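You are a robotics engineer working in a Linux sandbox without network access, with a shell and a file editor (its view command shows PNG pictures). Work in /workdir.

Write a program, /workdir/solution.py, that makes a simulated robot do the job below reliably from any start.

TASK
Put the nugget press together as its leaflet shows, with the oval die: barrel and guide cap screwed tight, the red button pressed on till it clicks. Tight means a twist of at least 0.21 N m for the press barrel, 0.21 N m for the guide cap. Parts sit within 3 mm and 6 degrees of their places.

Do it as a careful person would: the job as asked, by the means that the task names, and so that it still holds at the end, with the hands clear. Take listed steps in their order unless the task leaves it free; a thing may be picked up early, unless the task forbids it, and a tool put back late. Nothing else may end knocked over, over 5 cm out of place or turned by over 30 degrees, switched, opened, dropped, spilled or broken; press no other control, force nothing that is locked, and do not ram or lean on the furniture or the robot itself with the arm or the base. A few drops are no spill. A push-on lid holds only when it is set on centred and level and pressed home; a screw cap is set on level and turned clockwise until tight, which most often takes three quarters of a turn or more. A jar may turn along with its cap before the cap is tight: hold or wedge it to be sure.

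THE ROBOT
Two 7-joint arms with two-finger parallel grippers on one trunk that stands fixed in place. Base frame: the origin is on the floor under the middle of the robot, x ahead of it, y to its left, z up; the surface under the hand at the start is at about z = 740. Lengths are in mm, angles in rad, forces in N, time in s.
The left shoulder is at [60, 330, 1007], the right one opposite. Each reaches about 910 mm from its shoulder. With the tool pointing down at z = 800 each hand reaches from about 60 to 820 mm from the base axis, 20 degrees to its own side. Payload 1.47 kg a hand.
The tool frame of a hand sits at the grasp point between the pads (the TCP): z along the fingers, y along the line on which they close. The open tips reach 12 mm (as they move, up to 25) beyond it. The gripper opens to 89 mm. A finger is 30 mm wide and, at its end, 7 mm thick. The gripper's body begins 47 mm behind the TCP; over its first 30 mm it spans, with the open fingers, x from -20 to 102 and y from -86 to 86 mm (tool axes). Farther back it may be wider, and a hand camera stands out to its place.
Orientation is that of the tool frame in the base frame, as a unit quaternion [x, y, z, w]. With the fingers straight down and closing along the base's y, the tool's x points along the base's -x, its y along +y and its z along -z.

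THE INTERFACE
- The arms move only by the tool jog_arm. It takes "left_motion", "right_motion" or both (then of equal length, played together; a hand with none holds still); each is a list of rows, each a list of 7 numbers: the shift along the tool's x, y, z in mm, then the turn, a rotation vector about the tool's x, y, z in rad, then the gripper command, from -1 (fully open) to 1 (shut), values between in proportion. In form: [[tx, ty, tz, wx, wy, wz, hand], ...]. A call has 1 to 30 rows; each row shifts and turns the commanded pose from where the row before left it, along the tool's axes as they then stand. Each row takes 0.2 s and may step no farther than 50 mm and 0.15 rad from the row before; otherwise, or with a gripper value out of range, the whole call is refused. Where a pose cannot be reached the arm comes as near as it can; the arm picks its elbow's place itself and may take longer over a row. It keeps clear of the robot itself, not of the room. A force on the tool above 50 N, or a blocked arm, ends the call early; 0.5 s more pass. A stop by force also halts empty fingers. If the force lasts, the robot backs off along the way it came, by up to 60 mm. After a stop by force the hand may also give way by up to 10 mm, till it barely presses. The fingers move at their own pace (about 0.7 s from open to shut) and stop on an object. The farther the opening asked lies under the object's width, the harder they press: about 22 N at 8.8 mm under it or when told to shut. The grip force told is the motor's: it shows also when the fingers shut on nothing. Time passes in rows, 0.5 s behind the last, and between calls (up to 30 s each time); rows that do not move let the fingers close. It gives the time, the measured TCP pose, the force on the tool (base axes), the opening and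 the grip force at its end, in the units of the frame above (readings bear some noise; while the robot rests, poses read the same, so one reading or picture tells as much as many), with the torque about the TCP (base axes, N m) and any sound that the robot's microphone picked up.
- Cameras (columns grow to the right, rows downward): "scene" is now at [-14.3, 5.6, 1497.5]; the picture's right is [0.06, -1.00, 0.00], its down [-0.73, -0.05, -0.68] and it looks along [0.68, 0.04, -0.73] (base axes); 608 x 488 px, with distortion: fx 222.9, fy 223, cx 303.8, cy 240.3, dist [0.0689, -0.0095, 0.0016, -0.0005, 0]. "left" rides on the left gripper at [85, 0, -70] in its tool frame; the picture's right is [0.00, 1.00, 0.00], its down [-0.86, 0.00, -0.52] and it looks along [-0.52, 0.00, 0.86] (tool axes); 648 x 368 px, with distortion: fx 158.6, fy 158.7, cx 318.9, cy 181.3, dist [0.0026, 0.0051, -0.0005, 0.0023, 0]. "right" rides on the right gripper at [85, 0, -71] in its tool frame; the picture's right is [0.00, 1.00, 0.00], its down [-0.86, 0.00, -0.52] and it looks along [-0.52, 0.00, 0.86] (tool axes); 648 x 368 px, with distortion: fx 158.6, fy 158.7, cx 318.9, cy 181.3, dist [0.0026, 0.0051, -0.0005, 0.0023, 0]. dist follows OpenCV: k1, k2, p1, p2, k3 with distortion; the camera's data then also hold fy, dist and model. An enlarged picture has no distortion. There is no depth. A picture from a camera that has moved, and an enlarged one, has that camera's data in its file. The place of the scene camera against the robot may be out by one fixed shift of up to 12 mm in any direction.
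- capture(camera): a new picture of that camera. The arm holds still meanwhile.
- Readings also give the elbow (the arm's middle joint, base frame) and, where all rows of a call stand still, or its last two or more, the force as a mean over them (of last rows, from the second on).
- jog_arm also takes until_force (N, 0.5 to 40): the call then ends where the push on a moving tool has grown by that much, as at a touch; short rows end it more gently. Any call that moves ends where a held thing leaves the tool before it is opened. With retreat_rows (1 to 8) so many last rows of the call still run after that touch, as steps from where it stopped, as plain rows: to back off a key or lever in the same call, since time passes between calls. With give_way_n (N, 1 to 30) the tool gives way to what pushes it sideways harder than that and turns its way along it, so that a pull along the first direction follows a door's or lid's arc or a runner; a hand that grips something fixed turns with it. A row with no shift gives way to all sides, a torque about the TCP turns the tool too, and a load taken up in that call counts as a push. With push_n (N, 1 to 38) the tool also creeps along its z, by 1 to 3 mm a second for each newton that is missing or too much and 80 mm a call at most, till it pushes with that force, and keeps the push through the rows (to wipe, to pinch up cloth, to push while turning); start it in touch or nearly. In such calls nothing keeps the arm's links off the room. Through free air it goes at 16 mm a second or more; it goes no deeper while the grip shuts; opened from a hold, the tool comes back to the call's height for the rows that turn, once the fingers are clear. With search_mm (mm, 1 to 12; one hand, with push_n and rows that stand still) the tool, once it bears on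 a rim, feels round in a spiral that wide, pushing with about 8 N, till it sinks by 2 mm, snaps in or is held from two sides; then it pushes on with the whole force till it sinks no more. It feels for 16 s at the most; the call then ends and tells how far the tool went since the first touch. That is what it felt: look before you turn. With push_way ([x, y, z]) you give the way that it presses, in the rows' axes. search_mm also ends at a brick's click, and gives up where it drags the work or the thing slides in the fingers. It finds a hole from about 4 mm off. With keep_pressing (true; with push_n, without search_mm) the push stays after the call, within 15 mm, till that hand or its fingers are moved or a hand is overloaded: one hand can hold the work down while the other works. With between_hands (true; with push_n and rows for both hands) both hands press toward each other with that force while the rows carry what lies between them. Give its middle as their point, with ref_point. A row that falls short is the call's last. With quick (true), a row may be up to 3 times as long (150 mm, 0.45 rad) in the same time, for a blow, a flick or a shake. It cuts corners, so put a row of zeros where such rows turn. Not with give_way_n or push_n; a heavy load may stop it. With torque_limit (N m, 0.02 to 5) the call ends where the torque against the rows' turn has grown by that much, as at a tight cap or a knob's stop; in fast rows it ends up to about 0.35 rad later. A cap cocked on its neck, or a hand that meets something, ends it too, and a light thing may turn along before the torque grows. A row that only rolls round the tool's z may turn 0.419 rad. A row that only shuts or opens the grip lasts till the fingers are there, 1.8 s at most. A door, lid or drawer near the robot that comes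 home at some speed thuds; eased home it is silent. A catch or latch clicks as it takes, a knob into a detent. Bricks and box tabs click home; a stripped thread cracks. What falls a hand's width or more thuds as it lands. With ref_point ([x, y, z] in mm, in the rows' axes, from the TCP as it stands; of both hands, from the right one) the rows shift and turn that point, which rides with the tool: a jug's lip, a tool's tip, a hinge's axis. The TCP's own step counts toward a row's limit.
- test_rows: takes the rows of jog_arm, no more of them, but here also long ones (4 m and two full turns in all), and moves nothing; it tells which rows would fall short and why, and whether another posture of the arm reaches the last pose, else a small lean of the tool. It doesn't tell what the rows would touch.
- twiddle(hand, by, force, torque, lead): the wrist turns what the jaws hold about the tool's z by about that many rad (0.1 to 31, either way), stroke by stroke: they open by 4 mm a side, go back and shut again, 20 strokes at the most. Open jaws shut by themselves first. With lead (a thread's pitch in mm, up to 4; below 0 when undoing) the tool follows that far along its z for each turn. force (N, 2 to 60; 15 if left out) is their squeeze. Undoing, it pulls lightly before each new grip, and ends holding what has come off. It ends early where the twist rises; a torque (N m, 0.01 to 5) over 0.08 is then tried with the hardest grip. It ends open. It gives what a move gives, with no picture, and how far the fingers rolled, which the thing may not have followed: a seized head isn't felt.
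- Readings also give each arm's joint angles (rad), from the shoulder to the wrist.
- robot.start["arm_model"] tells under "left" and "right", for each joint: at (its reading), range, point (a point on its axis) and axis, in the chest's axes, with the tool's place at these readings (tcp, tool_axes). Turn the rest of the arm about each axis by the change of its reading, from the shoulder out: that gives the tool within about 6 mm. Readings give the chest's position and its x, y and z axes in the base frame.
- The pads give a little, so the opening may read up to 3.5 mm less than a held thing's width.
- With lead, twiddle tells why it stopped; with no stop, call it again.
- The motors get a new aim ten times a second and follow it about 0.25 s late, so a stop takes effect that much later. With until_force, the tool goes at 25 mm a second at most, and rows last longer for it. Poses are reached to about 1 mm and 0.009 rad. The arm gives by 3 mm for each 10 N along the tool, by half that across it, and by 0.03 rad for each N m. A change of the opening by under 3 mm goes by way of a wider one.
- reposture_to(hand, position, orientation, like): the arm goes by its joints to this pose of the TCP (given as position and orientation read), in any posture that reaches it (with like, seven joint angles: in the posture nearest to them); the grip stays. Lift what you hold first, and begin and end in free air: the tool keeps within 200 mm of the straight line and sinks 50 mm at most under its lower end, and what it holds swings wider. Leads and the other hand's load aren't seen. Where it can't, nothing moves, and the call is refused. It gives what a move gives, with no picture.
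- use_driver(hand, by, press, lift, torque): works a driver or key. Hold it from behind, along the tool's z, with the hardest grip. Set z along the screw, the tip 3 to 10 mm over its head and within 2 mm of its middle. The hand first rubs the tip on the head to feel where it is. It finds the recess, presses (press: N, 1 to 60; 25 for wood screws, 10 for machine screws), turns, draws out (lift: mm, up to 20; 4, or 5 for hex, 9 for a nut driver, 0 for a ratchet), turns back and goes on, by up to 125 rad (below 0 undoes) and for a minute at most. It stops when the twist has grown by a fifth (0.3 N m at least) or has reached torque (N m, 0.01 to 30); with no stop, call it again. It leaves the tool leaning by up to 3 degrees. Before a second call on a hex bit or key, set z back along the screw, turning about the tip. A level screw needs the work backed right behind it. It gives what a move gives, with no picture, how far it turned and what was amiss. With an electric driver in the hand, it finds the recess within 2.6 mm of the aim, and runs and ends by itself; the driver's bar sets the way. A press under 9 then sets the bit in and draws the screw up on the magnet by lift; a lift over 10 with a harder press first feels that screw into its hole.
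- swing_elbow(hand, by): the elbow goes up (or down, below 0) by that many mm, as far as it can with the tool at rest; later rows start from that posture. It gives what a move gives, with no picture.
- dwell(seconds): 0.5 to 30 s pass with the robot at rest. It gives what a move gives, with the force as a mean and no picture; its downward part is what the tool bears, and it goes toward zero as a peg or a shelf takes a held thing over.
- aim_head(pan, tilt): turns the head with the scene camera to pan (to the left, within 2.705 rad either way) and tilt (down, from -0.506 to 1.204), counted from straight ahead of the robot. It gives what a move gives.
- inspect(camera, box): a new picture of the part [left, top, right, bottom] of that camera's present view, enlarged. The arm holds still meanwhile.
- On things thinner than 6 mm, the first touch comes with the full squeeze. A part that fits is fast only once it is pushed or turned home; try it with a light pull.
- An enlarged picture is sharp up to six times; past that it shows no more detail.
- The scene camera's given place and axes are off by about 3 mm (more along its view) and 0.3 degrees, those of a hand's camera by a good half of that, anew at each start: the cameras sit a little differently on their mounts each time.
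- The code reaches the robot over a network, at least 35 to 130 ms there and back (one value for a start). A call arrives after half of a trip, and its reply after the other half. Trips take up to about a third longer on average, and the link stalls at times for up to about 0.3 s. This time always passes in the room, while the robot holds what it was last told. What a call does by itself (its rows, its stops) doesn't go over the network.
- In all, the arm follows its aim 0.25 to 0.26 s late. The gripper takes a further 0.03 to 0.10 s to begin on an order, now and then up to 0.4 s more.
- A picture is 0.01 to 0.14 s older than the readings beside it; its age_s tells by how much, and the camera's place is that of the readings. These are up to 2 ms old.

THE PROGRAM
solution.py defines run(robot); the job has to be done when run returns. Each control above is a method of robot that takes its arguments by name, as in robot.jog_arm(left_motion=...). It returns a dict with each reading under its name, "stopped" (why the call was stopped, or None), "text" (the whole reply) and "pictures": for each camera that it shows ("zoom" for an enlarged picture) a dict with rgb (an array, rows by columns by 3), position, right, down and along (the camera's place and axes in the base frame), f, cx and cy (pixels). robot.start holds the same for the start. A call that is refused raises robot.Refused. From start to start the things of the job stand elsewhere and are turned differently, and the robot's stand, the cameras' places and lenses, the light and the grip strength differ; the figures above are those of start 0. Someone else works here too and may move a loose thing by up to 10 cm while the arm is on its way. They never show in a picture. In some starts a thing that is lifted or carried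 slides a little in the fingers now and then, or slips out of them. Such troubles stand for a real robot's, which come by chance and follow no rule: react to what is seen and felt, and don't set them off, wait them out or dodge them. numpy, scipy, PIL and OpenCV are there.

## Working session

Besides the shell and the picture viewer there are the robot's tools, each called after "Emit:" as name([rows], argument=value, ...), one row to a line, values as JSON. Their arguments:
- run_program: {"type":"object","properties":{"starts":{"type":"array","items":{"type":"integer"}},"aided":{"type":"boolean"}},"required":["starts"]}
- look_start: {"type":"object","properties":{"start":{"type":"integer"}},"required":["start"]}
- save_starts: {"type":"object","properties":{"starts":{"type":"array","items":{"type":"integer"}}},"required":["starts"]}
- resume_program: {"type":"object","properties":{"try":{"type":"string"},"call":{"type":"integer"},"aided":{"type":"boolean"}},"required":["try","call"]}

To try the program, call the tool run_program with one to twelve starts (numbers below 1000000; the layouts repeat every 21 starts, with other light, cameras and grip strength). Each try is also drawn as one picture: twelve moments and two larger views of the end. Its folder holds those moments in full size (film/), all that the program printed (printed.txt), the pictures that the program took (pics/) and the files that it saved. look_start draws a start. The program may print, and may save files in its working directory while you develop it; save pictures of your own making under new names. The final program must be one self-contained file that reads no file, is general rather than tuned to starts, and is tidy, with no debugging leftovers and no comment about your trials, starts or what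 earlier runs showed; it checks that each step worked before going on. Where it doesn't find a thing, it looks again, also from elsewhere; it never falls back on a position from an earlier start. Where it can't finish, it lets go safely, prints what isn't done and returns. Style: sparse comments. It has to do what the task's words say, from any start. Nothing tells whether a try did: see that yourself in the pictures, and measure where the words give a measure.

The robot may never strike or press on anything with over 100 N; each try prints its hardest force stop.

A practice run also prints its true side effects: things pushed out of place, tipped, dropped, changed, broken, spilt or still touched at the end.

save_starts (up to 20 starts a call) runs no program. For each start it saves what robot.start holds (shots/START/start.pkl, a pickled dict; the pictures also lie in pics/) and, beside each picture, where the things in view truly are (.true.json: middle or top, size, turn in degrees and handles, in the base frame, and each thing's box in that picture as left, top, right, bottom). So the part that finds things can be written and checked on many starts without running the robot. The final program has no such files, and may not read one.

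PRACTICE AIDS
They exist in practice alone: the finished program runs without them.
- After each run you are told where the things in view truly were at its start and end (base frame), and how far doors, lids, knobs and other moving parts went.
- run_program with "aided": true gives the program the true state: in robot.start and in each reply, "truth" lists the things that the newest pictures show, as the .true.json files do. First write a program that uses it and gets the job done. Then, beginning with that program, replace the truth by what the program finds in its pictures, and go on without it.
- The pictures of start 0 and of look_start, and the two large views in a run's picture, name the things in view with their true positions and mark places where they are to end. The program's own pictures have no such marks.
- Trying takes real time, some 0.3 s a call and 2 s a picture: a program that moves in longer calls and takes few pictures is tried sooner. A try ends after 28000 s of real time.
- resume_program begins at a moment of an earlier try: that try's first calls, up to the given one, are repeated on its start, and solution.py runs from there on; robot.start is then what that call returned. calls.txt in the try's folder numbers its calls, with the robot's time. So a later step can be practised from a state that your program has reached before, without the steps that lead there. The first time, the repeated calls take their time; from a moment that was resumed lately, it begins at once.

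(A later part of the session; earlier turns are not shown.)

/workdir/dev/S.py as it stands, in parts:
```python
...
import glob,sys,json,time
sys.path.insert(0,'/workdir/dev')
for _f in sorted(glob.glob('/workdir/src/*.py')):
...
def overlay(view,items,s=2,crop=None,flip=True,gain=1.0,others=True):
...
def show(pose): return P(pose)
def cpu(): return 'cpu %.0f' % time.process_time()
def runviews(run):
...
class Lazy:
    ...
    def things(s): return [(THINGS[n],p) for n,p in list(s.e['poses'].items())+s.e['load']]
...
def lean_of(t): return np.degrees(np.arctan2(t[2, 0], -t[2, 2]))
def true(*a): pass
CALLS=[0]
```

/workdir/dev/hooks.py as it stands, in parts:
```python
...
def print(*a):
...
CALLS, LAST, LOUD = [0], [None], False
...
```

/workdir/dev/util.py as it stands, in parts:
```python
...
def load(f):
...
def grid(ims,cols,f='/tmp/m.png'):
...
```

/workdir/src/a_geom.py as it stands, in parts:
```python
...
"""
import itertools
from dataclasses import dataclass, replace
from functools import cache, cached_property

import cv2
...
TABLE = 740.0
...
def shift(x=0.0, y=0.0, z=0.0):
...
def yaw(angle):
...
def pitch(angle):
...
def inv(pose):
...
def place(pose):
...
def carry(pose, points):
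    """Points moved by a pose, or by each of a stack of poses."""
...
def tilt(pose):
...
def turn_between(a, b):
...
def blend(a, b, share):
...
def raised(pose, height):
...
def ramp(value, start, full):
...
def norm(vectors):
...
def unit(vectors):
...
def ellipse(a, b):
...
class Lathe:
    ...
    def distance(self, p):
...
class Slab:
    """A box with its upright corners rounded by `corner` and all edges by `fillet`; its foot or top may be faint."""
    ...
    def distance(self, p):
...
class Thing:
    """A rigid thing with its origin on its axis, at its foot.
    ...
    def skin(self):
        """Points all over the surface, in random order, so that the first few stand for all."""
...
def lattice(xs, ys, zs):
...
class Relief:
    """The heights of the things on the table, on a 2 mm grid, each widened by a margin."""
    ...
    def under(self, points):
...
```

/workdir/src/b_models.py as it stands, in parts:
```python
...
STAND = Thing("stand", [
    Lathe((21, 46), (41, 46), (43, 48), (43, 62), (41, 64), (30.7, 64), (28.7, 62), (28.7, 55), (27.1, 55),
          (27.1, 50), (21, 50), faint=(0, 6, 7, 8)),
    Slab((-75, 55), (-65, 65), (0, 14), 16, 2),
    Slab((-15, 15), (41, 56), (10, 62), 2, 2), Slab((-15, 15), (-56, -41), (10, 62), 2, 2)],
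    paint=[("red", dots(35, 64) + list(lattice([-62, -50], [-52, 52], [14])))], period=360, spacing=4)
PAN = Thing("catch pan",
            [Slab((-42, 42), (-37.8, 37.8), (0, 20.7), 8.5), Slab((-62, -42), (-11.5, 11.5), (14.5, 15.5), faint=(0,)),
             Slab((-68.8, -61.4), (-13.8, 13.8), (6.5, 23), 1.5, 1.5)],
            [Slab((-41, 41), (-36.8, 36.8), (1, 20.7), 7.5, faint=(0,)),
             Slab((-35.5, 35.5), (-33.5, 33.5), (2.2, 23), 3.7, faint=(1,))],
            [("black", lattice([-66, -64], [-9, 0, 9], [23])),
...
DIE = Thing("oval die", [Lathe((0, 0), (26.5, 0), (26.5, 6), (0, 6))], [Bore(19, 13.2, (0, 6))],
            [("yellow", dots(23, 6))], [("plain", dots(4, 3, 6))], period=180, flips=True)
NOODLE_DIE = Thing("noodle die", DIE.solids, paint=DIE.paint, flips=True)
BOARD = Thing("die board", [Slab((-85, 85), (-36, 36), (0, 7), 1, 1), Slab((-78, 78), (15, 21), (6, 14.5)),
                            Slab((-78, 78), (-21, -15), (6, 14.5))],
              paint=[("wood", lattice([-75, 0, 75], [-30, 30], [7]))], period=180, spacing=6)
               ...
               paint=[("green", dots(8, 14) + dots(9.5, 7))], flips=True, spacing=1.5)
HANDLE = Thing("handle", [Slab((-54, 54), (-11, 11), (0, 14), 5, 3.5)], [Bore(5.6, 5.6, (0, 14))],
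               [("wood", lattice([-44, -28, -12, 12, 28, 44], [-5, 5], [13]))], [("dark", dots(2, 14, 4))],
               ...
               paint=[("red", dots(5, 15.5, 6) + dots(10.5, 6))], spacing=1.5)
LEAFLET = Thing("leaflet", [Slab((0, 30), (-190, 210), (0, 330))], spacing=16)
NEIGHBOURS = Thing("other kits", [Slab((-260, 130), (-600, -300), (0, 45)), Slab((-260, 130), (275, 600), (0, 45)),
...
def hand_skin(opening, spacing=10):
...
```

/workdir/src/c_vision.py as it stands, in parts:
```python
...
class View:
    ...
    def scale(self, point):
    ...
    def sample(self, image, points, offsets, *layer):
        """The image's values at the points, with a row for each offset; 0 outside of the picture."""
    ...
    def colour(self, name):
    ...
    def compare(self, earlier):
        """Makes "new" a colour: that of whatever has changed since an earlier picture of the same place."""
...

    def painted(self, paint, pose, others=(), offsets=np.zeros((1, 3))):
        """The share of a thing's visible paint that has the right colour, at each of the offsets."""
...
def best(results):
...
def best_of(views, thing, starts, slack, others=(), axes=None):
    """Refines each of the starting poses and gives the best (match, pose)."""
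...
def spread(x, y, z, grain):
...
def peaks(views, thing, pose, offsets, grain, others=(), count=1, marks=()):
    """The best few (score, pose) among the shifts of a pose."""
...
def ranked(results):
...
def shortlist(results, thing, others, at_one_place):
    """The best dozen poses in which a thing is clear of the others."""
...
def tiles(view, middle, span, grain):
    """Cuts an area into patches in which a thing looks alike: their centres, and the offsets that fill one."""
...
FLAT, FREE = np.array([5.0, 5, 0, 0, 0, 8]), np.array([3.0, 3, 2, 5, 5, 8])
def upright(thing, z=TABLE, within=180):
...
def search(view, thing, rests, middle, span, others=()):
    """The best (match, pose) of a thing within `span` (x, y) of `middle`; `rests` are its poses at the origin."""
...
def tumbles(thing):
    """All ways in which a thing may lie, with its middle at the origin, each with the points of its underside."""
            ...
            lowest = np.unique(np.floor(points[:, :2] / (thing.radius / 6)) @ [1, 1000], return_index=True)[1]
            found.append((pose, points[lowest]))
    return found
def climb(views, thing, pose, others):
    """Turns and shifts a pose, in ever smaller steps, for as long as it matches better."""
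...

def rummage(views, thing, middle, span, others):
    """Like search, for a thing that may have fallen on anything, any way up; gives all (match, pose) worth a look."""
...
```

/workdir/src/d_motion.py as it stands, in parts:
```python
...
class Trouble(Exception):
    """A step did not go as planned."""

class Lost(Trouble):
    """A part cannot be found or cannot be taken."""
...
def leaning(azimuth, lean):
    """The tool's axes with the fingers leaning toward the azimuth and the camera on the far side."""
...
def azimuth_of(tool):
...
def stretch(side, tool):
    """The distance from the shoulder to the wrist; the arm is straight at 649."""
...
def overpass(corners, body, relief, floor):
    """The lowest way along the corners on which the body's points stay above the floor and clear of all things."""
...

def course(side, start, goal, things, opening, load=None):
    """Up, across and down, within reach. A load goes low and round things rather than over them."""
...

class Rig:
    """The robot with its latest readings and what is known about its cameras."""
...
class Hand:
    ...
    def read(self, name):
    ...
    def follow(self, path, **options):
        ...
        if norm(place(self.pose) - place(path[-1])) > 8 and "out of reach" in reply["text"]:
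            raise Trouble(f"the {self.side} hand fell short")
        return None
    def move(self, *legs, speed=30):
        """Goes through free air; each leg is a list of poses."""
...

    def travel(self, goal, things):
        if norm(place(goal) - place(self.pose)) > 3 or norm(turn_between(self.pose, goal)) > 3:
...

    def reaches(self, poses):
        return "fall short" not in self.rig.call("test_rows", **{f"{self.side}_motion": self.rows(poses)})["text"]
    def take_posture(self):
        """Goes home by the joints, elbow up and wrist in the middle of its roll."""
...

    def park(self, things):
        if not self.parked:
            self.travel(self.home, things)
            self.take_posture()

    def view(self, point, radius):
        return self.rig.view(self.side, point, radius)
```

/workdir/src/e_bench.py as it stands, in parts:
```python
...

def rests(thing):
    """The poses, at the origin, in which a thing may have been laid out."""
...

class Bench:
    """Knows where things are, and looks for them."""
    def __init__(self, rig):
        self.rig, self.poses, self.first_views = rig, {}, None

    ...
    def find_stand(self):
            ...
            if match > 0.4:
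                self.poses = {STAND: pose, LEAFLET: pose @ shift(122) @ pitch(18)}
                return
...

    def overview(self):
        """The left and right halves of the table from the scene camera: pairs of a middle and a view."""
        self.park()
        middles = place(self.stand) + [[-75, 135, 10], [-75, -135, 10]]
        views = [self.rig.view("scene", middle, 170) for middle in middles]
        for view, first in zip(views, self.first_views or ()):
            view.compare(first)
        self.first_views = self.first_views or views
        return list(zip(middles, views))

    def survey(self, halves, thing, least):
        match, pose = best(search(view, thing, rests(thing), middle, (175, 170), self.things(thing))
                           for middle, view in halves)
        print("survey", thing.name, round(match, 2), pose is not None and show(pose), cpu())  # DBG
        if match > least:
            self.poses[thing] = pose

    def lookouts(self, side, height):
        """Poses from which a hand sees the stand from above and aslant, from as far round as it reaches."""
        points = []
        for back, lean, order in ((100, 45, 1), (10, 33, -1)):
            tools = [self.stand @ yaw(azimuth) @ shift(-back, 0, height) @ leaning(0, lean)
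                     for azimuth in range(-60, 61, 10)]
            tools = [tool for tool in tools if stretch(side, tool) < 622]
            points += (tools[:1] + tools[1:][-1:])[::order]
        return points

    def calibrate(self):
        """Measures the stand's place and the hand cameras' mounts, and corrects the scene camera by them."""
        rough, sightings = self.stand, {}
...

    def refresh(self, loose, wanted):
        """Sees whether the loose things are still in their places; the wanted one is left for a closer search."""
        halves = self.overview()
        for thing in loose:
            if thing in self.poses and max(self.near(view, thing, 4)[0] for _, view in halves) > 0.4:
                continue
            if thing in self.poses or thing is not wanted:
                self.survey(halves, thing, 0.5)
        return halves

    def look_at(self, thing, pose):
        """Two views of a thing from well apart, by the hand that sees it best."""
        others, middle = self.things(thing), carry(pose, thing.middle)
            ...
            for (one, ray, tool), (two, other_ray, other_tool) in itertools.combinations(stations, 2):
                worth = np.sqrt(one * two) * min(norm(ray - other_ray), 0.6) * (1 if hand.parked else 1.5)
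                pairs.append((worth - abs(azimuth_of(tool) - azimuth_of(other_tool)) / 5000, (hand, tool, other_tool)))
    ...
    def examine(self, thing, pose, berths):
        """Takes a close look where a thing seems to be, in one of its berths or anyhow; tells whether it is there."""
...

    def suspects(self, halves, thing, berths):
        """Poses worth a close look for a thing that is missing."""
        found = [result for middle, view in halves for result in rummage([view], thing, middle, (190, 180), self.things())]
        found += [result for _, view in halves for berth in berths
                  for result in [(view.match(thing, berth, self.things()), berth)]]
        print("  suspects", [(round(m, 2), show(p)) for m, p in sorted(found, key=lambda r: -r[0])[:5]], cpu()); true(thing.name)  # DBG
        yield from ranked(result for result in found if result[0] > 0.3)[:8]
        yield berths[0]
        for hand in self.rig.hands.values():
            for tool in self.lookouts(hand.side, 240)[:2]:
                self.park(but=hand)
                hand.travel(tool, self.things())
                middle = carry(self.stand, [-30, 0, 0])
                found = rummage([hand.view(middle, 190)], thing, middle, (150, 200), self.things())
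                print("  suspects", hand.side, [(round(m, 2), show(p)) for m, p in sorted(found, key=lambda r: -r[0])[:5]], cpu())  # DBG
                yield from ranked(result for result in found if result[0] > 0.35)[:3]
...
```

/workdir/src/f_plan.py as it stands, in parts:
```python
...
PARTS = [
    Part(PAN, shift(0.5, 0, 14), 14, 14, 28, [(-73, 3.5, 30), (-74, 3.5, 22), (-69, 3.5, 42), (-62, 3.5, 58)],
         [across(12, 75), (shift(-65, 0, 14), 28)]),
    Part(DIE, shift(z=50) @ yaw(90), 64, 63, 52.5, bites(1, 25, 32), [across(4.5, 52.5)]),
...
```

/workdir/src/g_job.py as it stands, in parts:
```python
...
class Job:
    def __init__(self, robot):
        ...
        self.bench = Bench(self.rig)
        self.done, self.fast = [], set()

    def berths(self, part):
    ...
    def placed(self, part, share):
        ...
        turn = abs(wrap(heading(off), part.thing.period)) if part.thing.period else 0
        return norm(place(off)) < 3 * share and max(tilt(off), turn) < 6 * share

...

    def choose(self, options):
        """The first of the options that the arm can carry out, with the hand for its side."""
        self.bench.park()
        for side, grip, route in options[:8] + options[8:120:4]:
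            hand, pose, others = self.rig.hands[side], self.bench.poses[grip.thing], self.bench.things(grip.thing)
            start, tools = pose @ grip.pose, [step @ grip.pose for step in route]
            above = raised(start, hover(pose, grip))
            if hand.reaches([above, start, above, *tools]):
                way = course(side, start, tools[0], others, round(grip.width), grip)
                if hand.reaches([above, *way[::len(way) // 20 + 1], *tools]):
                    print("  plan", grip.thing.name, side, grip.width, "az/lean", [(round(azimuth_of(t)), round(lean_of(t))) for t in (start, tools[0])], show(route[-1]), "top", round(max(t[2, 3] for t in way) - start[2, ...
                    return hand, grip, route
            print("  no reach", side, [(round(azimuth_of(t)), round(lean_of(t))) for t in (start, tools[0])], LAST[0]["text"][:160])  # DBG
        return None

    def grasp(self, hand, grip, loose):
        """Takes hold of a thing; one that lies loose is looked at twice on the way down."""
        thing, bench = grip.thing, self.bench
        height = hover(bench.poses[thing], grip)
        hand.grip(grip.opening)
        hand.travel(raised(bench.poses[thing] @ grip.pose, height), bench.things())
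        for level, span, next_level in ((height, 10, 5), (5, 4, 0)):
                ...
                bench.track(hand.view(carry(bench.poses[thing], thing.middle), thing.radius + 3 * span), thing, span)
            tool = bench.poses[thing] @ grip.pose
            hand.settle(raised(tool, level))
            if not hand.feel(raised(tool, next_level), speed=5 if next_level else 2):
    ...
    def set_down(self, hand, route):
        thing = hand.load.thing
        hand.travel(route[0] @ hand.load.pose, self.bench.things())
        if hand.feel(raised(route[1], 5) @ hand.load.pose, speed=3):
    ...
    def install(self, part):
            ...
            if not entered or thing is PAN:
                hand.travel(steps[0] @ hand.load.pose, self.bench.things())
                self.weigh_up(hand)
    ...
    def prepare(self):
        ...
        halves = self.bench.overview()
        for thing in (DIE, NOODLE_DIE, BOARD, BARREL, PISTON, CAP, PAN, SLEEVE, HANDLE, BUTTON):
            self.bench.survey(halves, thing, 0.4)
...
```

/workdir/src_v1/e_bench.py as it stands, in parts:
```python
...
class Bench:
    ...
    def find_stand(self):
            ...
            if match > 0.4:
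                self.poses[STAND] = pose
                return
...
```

```bash
cd /workdir && python - <<'EOF'
import re
def sub(f, a, b, n=1):
    s=open(f).read()
    assert s.count(a)>=1, (f,a)
    assert n==0 or s.count(a)==n, (f,a,s.count(a))
    open(f,'w').write(s.replace(a,b))
def between(f, start, end, new):
    s=open(f).read()
    i=s.index(start); j=s.index(end,i) if end else len(s)
    open(f,'w').write(s[:i]+new+s[j:])
import pickle; 
open('dev/ed.py','w').write('''def sub(f, a, b, n=1):
    f='/workdir/src/'+f if not f.startswith('/') else f
    s=open(f).read()
    assert s.count(a)>=1, (f,a)
    assert n==0 or s.count(a)==n, (f,a,s.count(a))
    open(f,'w').write(s.replace(a,b))
def between(f, start, end, new):
    f='/workdir/src/'+f if not f.startswith('/') else f
    s=open(f).read()
    assert s.count(start)==1,(f,start,s.count(start))
    i=s.index(start); j=s.index(end,i+1) if end else len(s)
    open(f,'w').write(s[:i]+new+s[j:])
''')
EOF
cat > /tmp/e.py <<'EOF'
import sys; sys.path.insert(0,'/workdir/dev')
from ed import *
sub('b_models.py','[Slab((-54, 54), (-11, 11), (0, 14), 5, 3.5)]','[Slab((-53.8, 53.8), (-11.3, 11.3), (0, 14), 6.5, 3.5)]')
sub('b_models.py','LEAFLET = Thing("leaflet", [Slab((0, 30), (-190, 210), (0, 330))], spacing=16)',
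'''LEAFLET = Thing("leaflet", [Slab((0, 310), (-213, 213), (-3, 0), faint=(0,))],
                [Slab((7.5, 303), (-203.7, 203.7), (-0.1, 0), faint=(0,))], period=360, spacing=7)''')
sub('b_models.py','\n\n\n\n@cache','\n\n\n@cache')

between('c_vision.py','def rummage(','def calibrate(','''def sway(offsets, gaps):
    """How far a thing's middle could sink by tipping over, from its points' offsets and the gaps under them."""
    return -np.min([np.max(offsets[:, :2] @ way - gaps, -1) for way in ellipse(0.35, 0.35)[::30]], 0)


def steadiness(thing, pose, others):
    """From 0 to 1: whether a thing could rest in a pose, neither afloat nor sunk into something."""
    points = carry(pose, thing.skin[:1500])
    gaps = np.min([points[:, 2] - TABLE, *(other.distance(carry(inv(at), points)) for other, at in others)], 0)
    off = max(abs(gaps.min()), sway(points - carry(pose, thing.middle), gaps) - thing.radius / 25)
    return ramp(off, 9, 3)


def rummage(views, thing, middle, span, others):
    """Like search, for a thing that may have fallen on anything, any way up; gives all (match, pose) worth a look."""
    relief, grain, near = Relief(others, 3), max(2.0, thing.radius / 14), max(span) < 60
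    centres, offsets = tiles(views[0], middle, span, grain)
    traces, found, fresh = [], [], [("new", thing.skin[:24])]
    for view in views:
        trace = view.colour("new") * (view.colour(thing.paint[0][0]) if thing.paint else 1)
        trace = cv2.erode(trace, np.ones((3, 3), np.uint8))
        traces.append(cv2.dilate(trace, np.ones((int(1.4 * thing.radius * view.scale(middle)),) * 2, np.uint8)))
    for centre in centres:
        spots = centre + offsets
        spots[:, 2] = relief.under(spots) + thing.radius / 3
        traced = sum(view.sample(trace, spots, np.zeros((1, 3)))[0] for view, trace in zip(views, traces)) > 0.7
        spots = spots[traced, :2].astype(np.float32)
        for pose, underside in tumbles(thing) if len(spots) else ():
            gaps = underside[:, 2] - relief.under(underside[:, :2] + spots[:, None])
            heights = -gaps.min(1)
            rests = np.c_[spots, heights][sway(underside, gaps + heights[:, None]) < 2 + thing.radius / 25]
            if len(rests):
                mean = np.median(rests, 0)
                found += peaks(views, thing, shift(*mean) @ pose, rests - mean, grain, others if near else (), 2, fresh)
    results = [best_of(views, thing, [climb(views, thing, pose, others)], FREE if len(views) > 1 else FLAT, others)
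               for pose in shortlist(found, thing, others, 12 if near else 3)]
    return [(match * views[0].painted(fresh, pose, others)[0] * (0.4 + 0.6 * steadiness(thing, pose, others)), pose)
            for match, pose in results]


''')
sub('c_vision.py','found.append((pose, points[lowest]))','found.append((pose, points[lowest].astype(np.float32)))')

between('d_motion.py','def course(','class Rig:','''def courses(side, start, goal, things, opening, load=None):
    """Ways up, across and down, the best of each kind first. A load goes low and round things rather than over them."""
    body, relief = hand_skin(opening, 18), Relief(things, 13)
    if load:
        body = np.vstack([body, carry(inv(load.pose), load.thing.skin[:300])])

    def way(*vias):
        return overpass([start, *vias, goal], body, relief, TABLE + (15 if load else 85))

    def cost(path):
        risk = np.ones(len(path))
        if load:
            points = carry(path @ inv(load.pose), load.thing.skin[:30])
            risk += (points[..., 2].min(1) - TABLE) / 20 + 3 * np.any(relief.under(points) > TABLE + 3, 1)
        steps = np.maximum(norm(np.diff(place(path), axis=0)), 8)
        return steps @ (risk[1:] + risk[:-1]) + 500 * np.sum(np.maximum(stretch(side, path) - 634, 0))

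    def detours(kind):
        low, high = sorted([start[1, 3], goal[1, 3]])
        paths = []
        for corner in lattice(np.arange(515, 700, 35), np.clip(np.arange(low - 70, high + 71, 35), -300, 340), [0]):
            before, after = (norm(place(end)[:2] - corner[:2]) for end in (start, goal))
            share = before / (before + after)
            vias = blend(start, goal, np.array({"even": [share], "early": [1], "late": [0], "upright": [0, 1]}[kind]))
            if kind == "upright":
                vias = np.array([leaning(azimuth_of(via), 10) for via in vias])
            vias[:, :3, 3] = *corner[:2], 0
            paths.append(way(*vias))
        return sorted(paths, key=cost)[:9:4]

    direct = way()
    simple = not load and stretch(side, direct).max() < 634
    if simple:
        yield direct
    even, early = detours("even"), detours("early")
    yield from sorted([even[0], early[0]] + [direct] * (not simple), key=cost)
    late, erect = detours("late"), detours("upright")
    yield from sorted([late[0], erect[0]], key=cost)
    yield from sorted(even[1:] + early[1:] + late[1:] + erect[1:], key=cost)


def thinned(path, count=22):
    return [*path[::len(path) // count + 1], path[-1]]


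''')
between('d_motion.py','    def travel(','    def reaches(','''    def go(self, goal, things, then=()):
        """Takes the first way on which the arm reaches the goal, and after it the other poses; tells if there is one."""
        if norm(place(goal) - place(self.pose)) < 3 and norm(turn_between(self.pose, goal)) < 3:
            return True
        for path in courses(self.side, self.pose, goal, things, round(self.width), self.load):
            if self.reaches([path[1], *thinned(path[2:]), *then]):
                self.move(list(path[1:2]), list(path[2:-1]), list(path[-1:]), speed=20 if self.load else 35)
                return True
            print("   no way", CALLS, self.side, show(goal), LAST[0]["text"][:150].replace("\\n", " "))  # DBG
        return False

    def travel(self, goal, things, then=()):
        """Goes to a pose; an empty hand that finds no way takes a fresh posture first."""
        if self.go(goal, things, then):
            return
        if self.load or self.parked:
            raise Trouble(f"the {self.side} hand finds no way")
        self.park(things)
        self.travel(goal, things, then)

''')
between('d_motion.py','    def park(','    def view(self, point','''    def park(self, things):
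        if self.parked:
            return
        for _ in range(8):
            with suppress(FellShort):
                if self.go(self.home, things) or self.pose[2, 3] > 990 and self.pose[0, 3] < 600:
                    return self.take_posture()
                high = raised(self.pose, max(1000 - self.pose[2, 3], 0))
                self.move([high], [shift(min(560 - high[0, 3], 0)) @ high])
        raise Trouble(f"the {self.side} hand cannot get away")

''')
sub('d_motion.py','raise Trouble(f"the {self.side} hand fell short")','raise FellShort(f"the {self.side} hand fell short")')
sub('d_motion.py','class Lost(Trouble):','class FellShort(Trouble):\n    """An arm did not reach a pose."""\n\n\nclass Lost(Trouble):')
sub('a_geom.py','import itertools\n','import itertools\nfrom collections import Counter\nfrom contextlib import suppress\n')

# bench
between('e_bench.py','def rests(','class Bench:','')
sub('e_bench.py','self.rig, self.poses, self.first_views = rig, {}, None','self.rig, self.poses, self.last_seen = rig, {}, {}')
sub('e_bench.py','self.poses = {STAND: pose, LEAFLET: pose @ shift(122) @ pitch(18)}','self.poses[STAND] = pose')
between('e_bench.py','    def overview(','    def lookouts(','''    def overview(self):
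        """The left and right halves of the table from the scene camera: pairs of a middle and a view."""
        self.park()
        middles = place(self.stand) + [[-75, 135, 10], [-75, -135, 10]]
        return [(middle, self.rig.view("scene", middle, 170)) for middle in middles]

    def find_leaflet(self, halves):
        views, others = [view for _, view in halves], self.things(LEAFLET)
        starts = ranked(result for turn in np.arange(-8, 8.1, 0.5) for result in peaks(
            views, LEAFLET, self.stand @ shift(90, 0, 1) @ yaw(turn) @ pitch(-60), spread(36, 60, 0, 1.5), 1.5, others))
        match, pose = best_of(views, LEAFLET, starts[:4], FLAT, others)
        print("leaflet", round(match, 2), show(inv(self.stand) @ pose), cpu())  # DBG
        if match > 0.2:
            self.poses[LEAFLET] = pose

    def standing(self, halves, thing):
        """The best (match, pose) of a thing that stands as it was laid out."""
        rests = upright(thing, within=45 if thing is PAN else 180)
        if thing in (DIE, NOODLE_DIE):
            rests = upright(thing, TABLE + BOARD.high[2]) + rests * (BOARD in self.poses)
        return best(search(view, thing, rests, middle, (175, 170), self.things(thing)) for middle, view in halves)

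    def survey(self, halves, thing, least):
        match, pose = self.standing(halves, thing)
        print("survey", thing.name, round(match, 2), pose is not None and show(pose), cpu())  # DBG
        if match > least:
            self.poses[thing], self.last_seen[thing] = pose, halves

''')
between('e_bench.py','    def refresh(','    def look_at(','''    def refresh(self, loose, wanted):
        """Sees whether the loose things are still in their places; the wanted one is left for a closer search."""
        halves = self.overview()
        for thing in loose:
            if thing in self.poses and max(self.near(view, thing, 4)[0] for _, view in halves) > 0.4:
                if tilt(self.poses[thing]) < 3 and self.poses[thing][2, 3] < TABLE + 3:
                    self.last_seen[thing] = halves
            elif thing in self.poses or thing is not wanted:
                self.survey(halves, thing, 0.5)
        return halves

''')
sub('e_bench.py','worth = np.sqrt(one * two) * min(norm(ray - other_ray), 0.6) * (1 if hand.parked else 1.5)',
 'worth = np.sqrt(one * two) * np.minimum(abs(ray - other_ray)[:2], 0.38).sum() * (1.5 - hand.parked / 2)')
between('e_bench.py','    def suspects(','        yield berths[0]','''    def suspects(self, halves, thing, berths):
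        """Poses worth a close look for a thing that is missing."""
        match, pose = self.standing(halves, thing)
        print("  standing", round(match, 2), pose is not None and show(pose), cpu())  # DBG
        if match > 0.6:
            yield pose
        found = [(match, pose)]
        for (_, view), (_, earlier) in zip(halves, self.last_seen.get(thing, ())):
            view.compare(earlier)
        for middle, view in halves:
            found += rummage([view], thing, middle, (190, 180), self.things())
            found += [(view.match(thing, berth, self.things()), berth) for berth in berths]
        print("  suspects", [(round(float(m), 2), show(p).round().tolist()) for m, p in sorted(found, key=lambda r: -r[0])[:5] if m], cpu()); true(thing.name)  # DBG
        yield from ranked(result for result in found if result[0] > 0.22)[:8]
''')
sub('e_bench.py','[(round(m, 2), show(p)) for m, p in sorted(found, key=lambda r: -r[0])[:5]], cpu())  # DBG','[(round(float(m), 2), show(p).round().tolist()) for m, p in sorted(found, key=lambda r: -r[0])[:5]], cpu())  # DBG')

# job
sub('g_job.py','self.done, self.fast = [], set()','self.done, self.fast, self.attempts = [], set(), Counter()')
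sub('g_job.py','return norm(place(off)) < 3 * share','return norm(place(off) * [1, 1, 0.7]) < 3 * share')
between('g_job.py','    def choose(','    def grasp(','''    def choose(self, options):
        """The first of the options that the arm can carry out; kinds that have been tried twice come last."""
        def kind(side, grip, route):
            return side, grip.thing, round(grip.cost, 1), round(azimuth_of(route[0] @ grip.pose) / 30)

        self.bench.park()
        options = sorted(options[:8] + options[8:120:4], key=lambda option: self.attempts[kind(*option)] // 2)
        for side, grip, route in options:
            hand, pose, others = self.rig.hands[side], self.bench.poses[grip.thing], self.bench.things(grip.thing)
            start, tools = pose @ grip.pose, [step @ grip.pose for step in route]
            approach = [raised(start, hover(pose, grip)), start]
            ways = itertools.islice(courses(side, start, tools[0], others, round(grip.width), grip), 5)
            if hand.reaches(approach) and any(hand.reaches([*approach, *thinned(way), *tools]) for way in ways):
                print("  plan", grip.thing.name, side, grip.width, "az/lean", [(round(azimuth_of(t)), round(lean_of(t))) for t in (start, tools[0])], show(route[-1]), cpu())  # DBG
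                self.attempts[kind(side, grip, route)] += 1
                return hand, grip, route
            print("  no reach", side, [(round(azimuth_of(t)), round(lean_of(t))) for t in (start, tools[0])], LAST[0]["text"][:160])  # DBG
        return None

''')
sub('g_job.py','hand.travel(raised(bench.poses[thing] @ grip.pose, height), bench.things())','tool = bench.poses[thing] @ grip.pose\n        hand.travel(raised(tool, height), bench.things(), then=[tool])')
sub('g_job.py','hand.travel(route[0] @ hand.load.pose, self.bench.things())','hand.travel(route[0] @ hand.load.pose, self.bench.things(), then=[route[1] @ hand.load.pose])')
sub('g_job.py','hand.travel(steps[0] @ hand.load.pose, self.bench.things())','hand.travel(steps[0] @ hand.load.pose, self.bench.things(), [step @ hand.load.pose for step in steps])')
sub('g_job.py','''        for thing in (DIE, NOODLE_DIE, BOARD''','''        self.bench.find_leaflet(halves)
        for thing in (DIE, NOODLE_DIE, BOARD''')
EOF
python /tmp/e.py && ./build.sh dev
cat > dev/tfind.py <<'EOF'
# offline: suspects after a slip.  usage: run:call:THING ...
import sys; sys.path.insert(0,'/workdir/dev')
from S import *
for arg in sys.argv[1:]:
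    run,n,name=arg.split(':'); n=int(n); thing=globals()[name]
    Ls=runviews(run); sc=[l for l in Ls if l.camera=='scene']
    before=[l for l in sc if l.n<n][-2:]; after=[l for l in sc if l.n>n][:2]
    b=Bench(None); b.poses={t:p for t,p in after[-1].things if t not in (thing,LEAFLET)}
    mids=[l.e['point'] for l in after]
    halves=list(zip(mids,[l.v for l in after])); b.last_seen[thing]=list(zip(mids,[l.v for l in before]))
    t=time.time(); b.find_leaflet(b.last_seen[thing])
    part=[p for p in PARTS if p.thing is thing][0]
    j=Job.__new__(Job); j.bench=b
    g=b.suspects(halves,thing,j.berths(part)); next(g); next(g)
    print('true',[(x['centre'],x['yaw'],x['tilt']) for l in after for x in l.e['truth'] or [] if thing.name.split()[-1] in x['name'].split()[-1]],'t',round(time.time()-t))
EOF
python dev/tfind.py 020_start1:828:HANDLE 020_start4:512:HANDLE 020_start8:173:BARREL 020_start1:280:CAP 020_start5:461:BUTTON 020_start10:464:HANDLE
```

```text
1809 solution.py
leaflet 0.15 [82.01  2.31  1.   -1.65 60.  ] cpu 8
  standing 0.72 [609.37 -62.73 740.    75.56   0.  ] cpu 12
  suspects [(0.72, [609.0, -63.0, 740.0, 76.0, 0.0]), (0.71, [607.0, -62.0, 744.0, 77.0, 4.0]), (0.67, [610.0, -63.0, 740.0, 76.0, 7.0]), (0.34, [596.0, -60.0, 756.0, 84.0, 9.0]), (0.29, [606.0, -64.0, 757.0, 64.0, 75.0])] cpu 53
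true [([611.0, -63.0, 747.0], 76.0, 0), ([611.0, -63.0, 747.0], 76.0, 0)] t 52
leaflet 0.18 [83.44  9.6   1.   -1.92 60.  ] cpu 58
  standing 0.67 [ 764.75 -226.3   740.      6.21    0.  ] cpu 62
  suspects [(0.67, [765.0, -226.0, 740.0, 6.0, 0.0]), (0.43, [720.0, -69.0, 914.0, 142.0, 40.0]), (0.42, [802.0, -120.0, 775.0, -19.0, 65.0]), (0.36, [805.0, -121.0, 772.0, 158.0, 53.0]), (0.34, [718.0, -68.0, 917.0, 144.0, 42.0])] cpu 135
true [([764.0, -225.0, 749.0], 7.0, 4), ([764.0, -225.0, 749.0], 7.0, 4)] t 82
leaflet 0.12 [ 79.93 -10.57   1.     0.62  60.  ] cpu 139
  standing 0.24 [678.59 126.61 740.     0.03   0.  ] cpu 143
  suspects [(0.52, [710.0, 114.0, 778.0, 46.0, 90.0]), (0.4, [665.0, 160.0, 777.0, 42.0, 88.0]), (0.39, [695.0, 147.0, 805.0, -70.0, 132.0]), (0.34, [671.0, 130.0, 800.0, -72.0, 132.0]), (0.26, [663.0, 144.0, 809.0, -62.0, 165.0])] cpu 187
true [([698.0, 135.0, 769.0], -129.0, 92), ([698.0, 135.0, 769.0], -129.0, 92)] t 52
leaflet 0.16 [82.09  1.59  1.   -0.92 60.  ] cpu 192
  standing 0.78 [ 641.89 -227.54  740.     -0.04    0.  ] cpu 195
  suspects [(0.78, [642.0, -228.0, 740.0, -0.0, 0.0]), (0.7, [645.0, -228.0, 737.0, 10.0, 2.0]), (0.56, [628.0, -224.0, 766.0, 63.0, 179.0]), (0.42, [626.0, -223.0, 769.0, -174.0, 180.0]), (0.36, [648.0, -229.0, 734.0, 11.0, 2.0])] cpu 224
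true [([643.0, -226.0, 753.0], -104.0, 0), ([643.0, -226.0, 753.0], -104.0, 0)] t 38
leaflet 0.18 [85.41 -0.57  1.    0.23 60.  ] cpu 232
  standing 0.83 [519.78 129.39 740.    -0.01   0.  ] cpu 235
  suspects [(0.84, [519.0, 129.0, 741.0, -1.0, 2.0]), (0.83, [520.0, 129.0, 740.0, -0.0, 0.0]), (0.83, [521.0, 129.0, 739.0, 15.0, 0.0]), (0.83, [521.0, 130.0, 738.0, 11.0, 0.0]), (0.83, [518.0, 129.0, 743.0, -14.0, 1.0])] cpu 251
true [([523.0, 130.0, 748.0], -12.0, 0), ([523.0, 130.0, 748.0], -12.0, 0)] t 27
leaflet 0.19 [85.61  0.24  1.    0.12 60.  ] cpu 258
  standing 0.17 [ 475.13 -234.57  740.     89.61    0.  ] cpu 263
  suspects [(0.67, [717.0, 48.0, 903.0, 34.0, 39.0]), (0.66, [706.0, 34.0, 912.0, 35.0, 39.0]), (0.61, [713.0, 39.0, 906.0, 55.0, 39.0]), (0.56, [745.0, 30.0, 869.0, 78.0, 41.0]), (0.56, [747.0, 31.0, 868.0, 78.0, 41.0])] cpu 350
true [([723.0, 31.0, 900.0], 90.0, 0), ([723.0, 31.0, 900.0], 90.0, 0)] t 99
```

```bash
cd /workdir && cat > /tmp/e.py <<'EOF'
import sys; sys.path.insert(0,'/workdir/dev')
from ed import *
sub('c_vision.py','''    def painted(self''','''    def bulk(self, thing, pose):
        """From 0 to 1: the weight of a match, which is less where a thing shows only its end or its rim."""
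        ray, scatter = unit(place(self.pose) - place(pose)) @ pose[:3, :3], np.cov(thing.skin[:200].T)
        return (ray @ np.linalg.solve(scatter, ray) * np.linalg.eigvalsh(scatter)[0]) ** (1 / 8)

    def painted(self''')
sub('c_vision.py','''                found += peaks(views, thing, shift(*mean) @ pose, rests - mean, grain, others if near else (), 2, fresh)
''','''                found += [(score * views[0].bulk(thing, at), at) for score, at in peaks(
                    views, thing, shift(*mean) @ pose, rests - mean, grain, others if near else (), 2, fresh)]
''')
sub('c_vision.py','''    return [(match * views[0].painted(fresh, pose, others)[0] * (0.4 + 0.6 * steadiness(thing, pose, others)), pose)
            for match, pose in results]''','''    return [(match * views[0].painted(fresh, pose, others)[0] * max(view.bulk(thing, pose) for view in views)
             * (0.4 + 0.6 * steadiness(thing, pose, others)), pose) for match, pose in results]''')
sub('e_bench.py','''        if match > 0.2:
            self.poses[LEAFLET] = pose''','''        if match:
            self.poses[LEAFLET] = pose''')
EOF
python /tmp/e.py
cat > dev/texam.py <<'EOF'
# offline: examine on logged views.  usage: run:call:THING ...
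import sys; sys.path.insert(0,'/workdir/dev')
from S import *
ims=[]
for arg in sys.argv[1:]:
    run,n,name=arg.split(':'); n=int(n); thing=globals()[name]
    Ls=runviews(run); vs=[l for l in Ls if l.n<=n][-2:]
    b=Bench(None); b.poses={t:p for t,p in vs[-1].things if t is not thing and not (t is LEAFLET and tilt(p)<30)}
    b.look_at=lambda *a:[l.v for l in vs]
    part=[p for p in PARTS if p.thing is thing][0]
    j=Job.__new__(Job); j.bench=b; t=time.time()
    ok=b.examine(thing,shift(*vs[0].e['point'])@shift(*-thing.middle),j.berths(part))
    print(arg,ok,ok and carry(b.poses[thing],thing.middle),'true',[(x['centre'],x['yaw'],x['tilt']) for l in vs[:1] for x in l.e['truth'] or [] if thing.name.split()[-1] in x['name'].split()[-1]],'t',round(time.time()-t))
    ims+=[overlay(l.v,[(thing,b.poses[thing])] if ok else [],1) for l in vs]
grid(ims,2 if len(ims)<6 else 4)
EOF
python dev/texam.py 020_start4:539:HANDLE 020_start8:198:BARREL 020_start1:842:HANDLE 020_start4:526:HANDLE 020_start10:476:HANDLE 020_start1:292:CAP
```

```text
  examine handle 0.55 [ 764.21 -224.75  741.99    7.5     2.97] [0] cpu 22
020_start4:539:HANDLE True [ 764.19 -225.11  748.98] true [([764.0, -225.0, 749.0], 7.0, 4)] t 22
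  examine barrel 0.47 [720.94 112.41 770.78  46.6   92.24] [0] cpu 79
020_start8:198:BARREL True [697.55 135.65 769.49] true [([698.0, 135.0, 769.0], -129.0, 92)] t 57
  examine handle 0.39 [555.56  66.76 755.19  85.06   6.83] [0] cpu 130
020_start1:842:HANDLE False False true [([611.0, -63.0, 747.0], 76.0, 0)] t 51
  examine handle 0.42 [547.57  49.93 750.58  97.82  82.62] [0] cpu 167
020_start4:526:HANDLE False False true [([764.0, -225.0, 749.0], 7.0, 4)] t 37
  examine handle 0.36 [719.66  -5.25 883.32 130.67  70.45] [0] cpu 300
020_start10:476:HANDLE False False true [([723.0, 31.0, 900.0], 90.0, 0)] t 133
  examine guide cap 0.74 [ 643.4  -225.86  740.21    0.01    0.09] [0] cpu 342
020_start1:292:CAP True [ 643.42 -225.87  753.21] true [([643.0, -226.0, 753.0], -104.0, 0)] t 42
```

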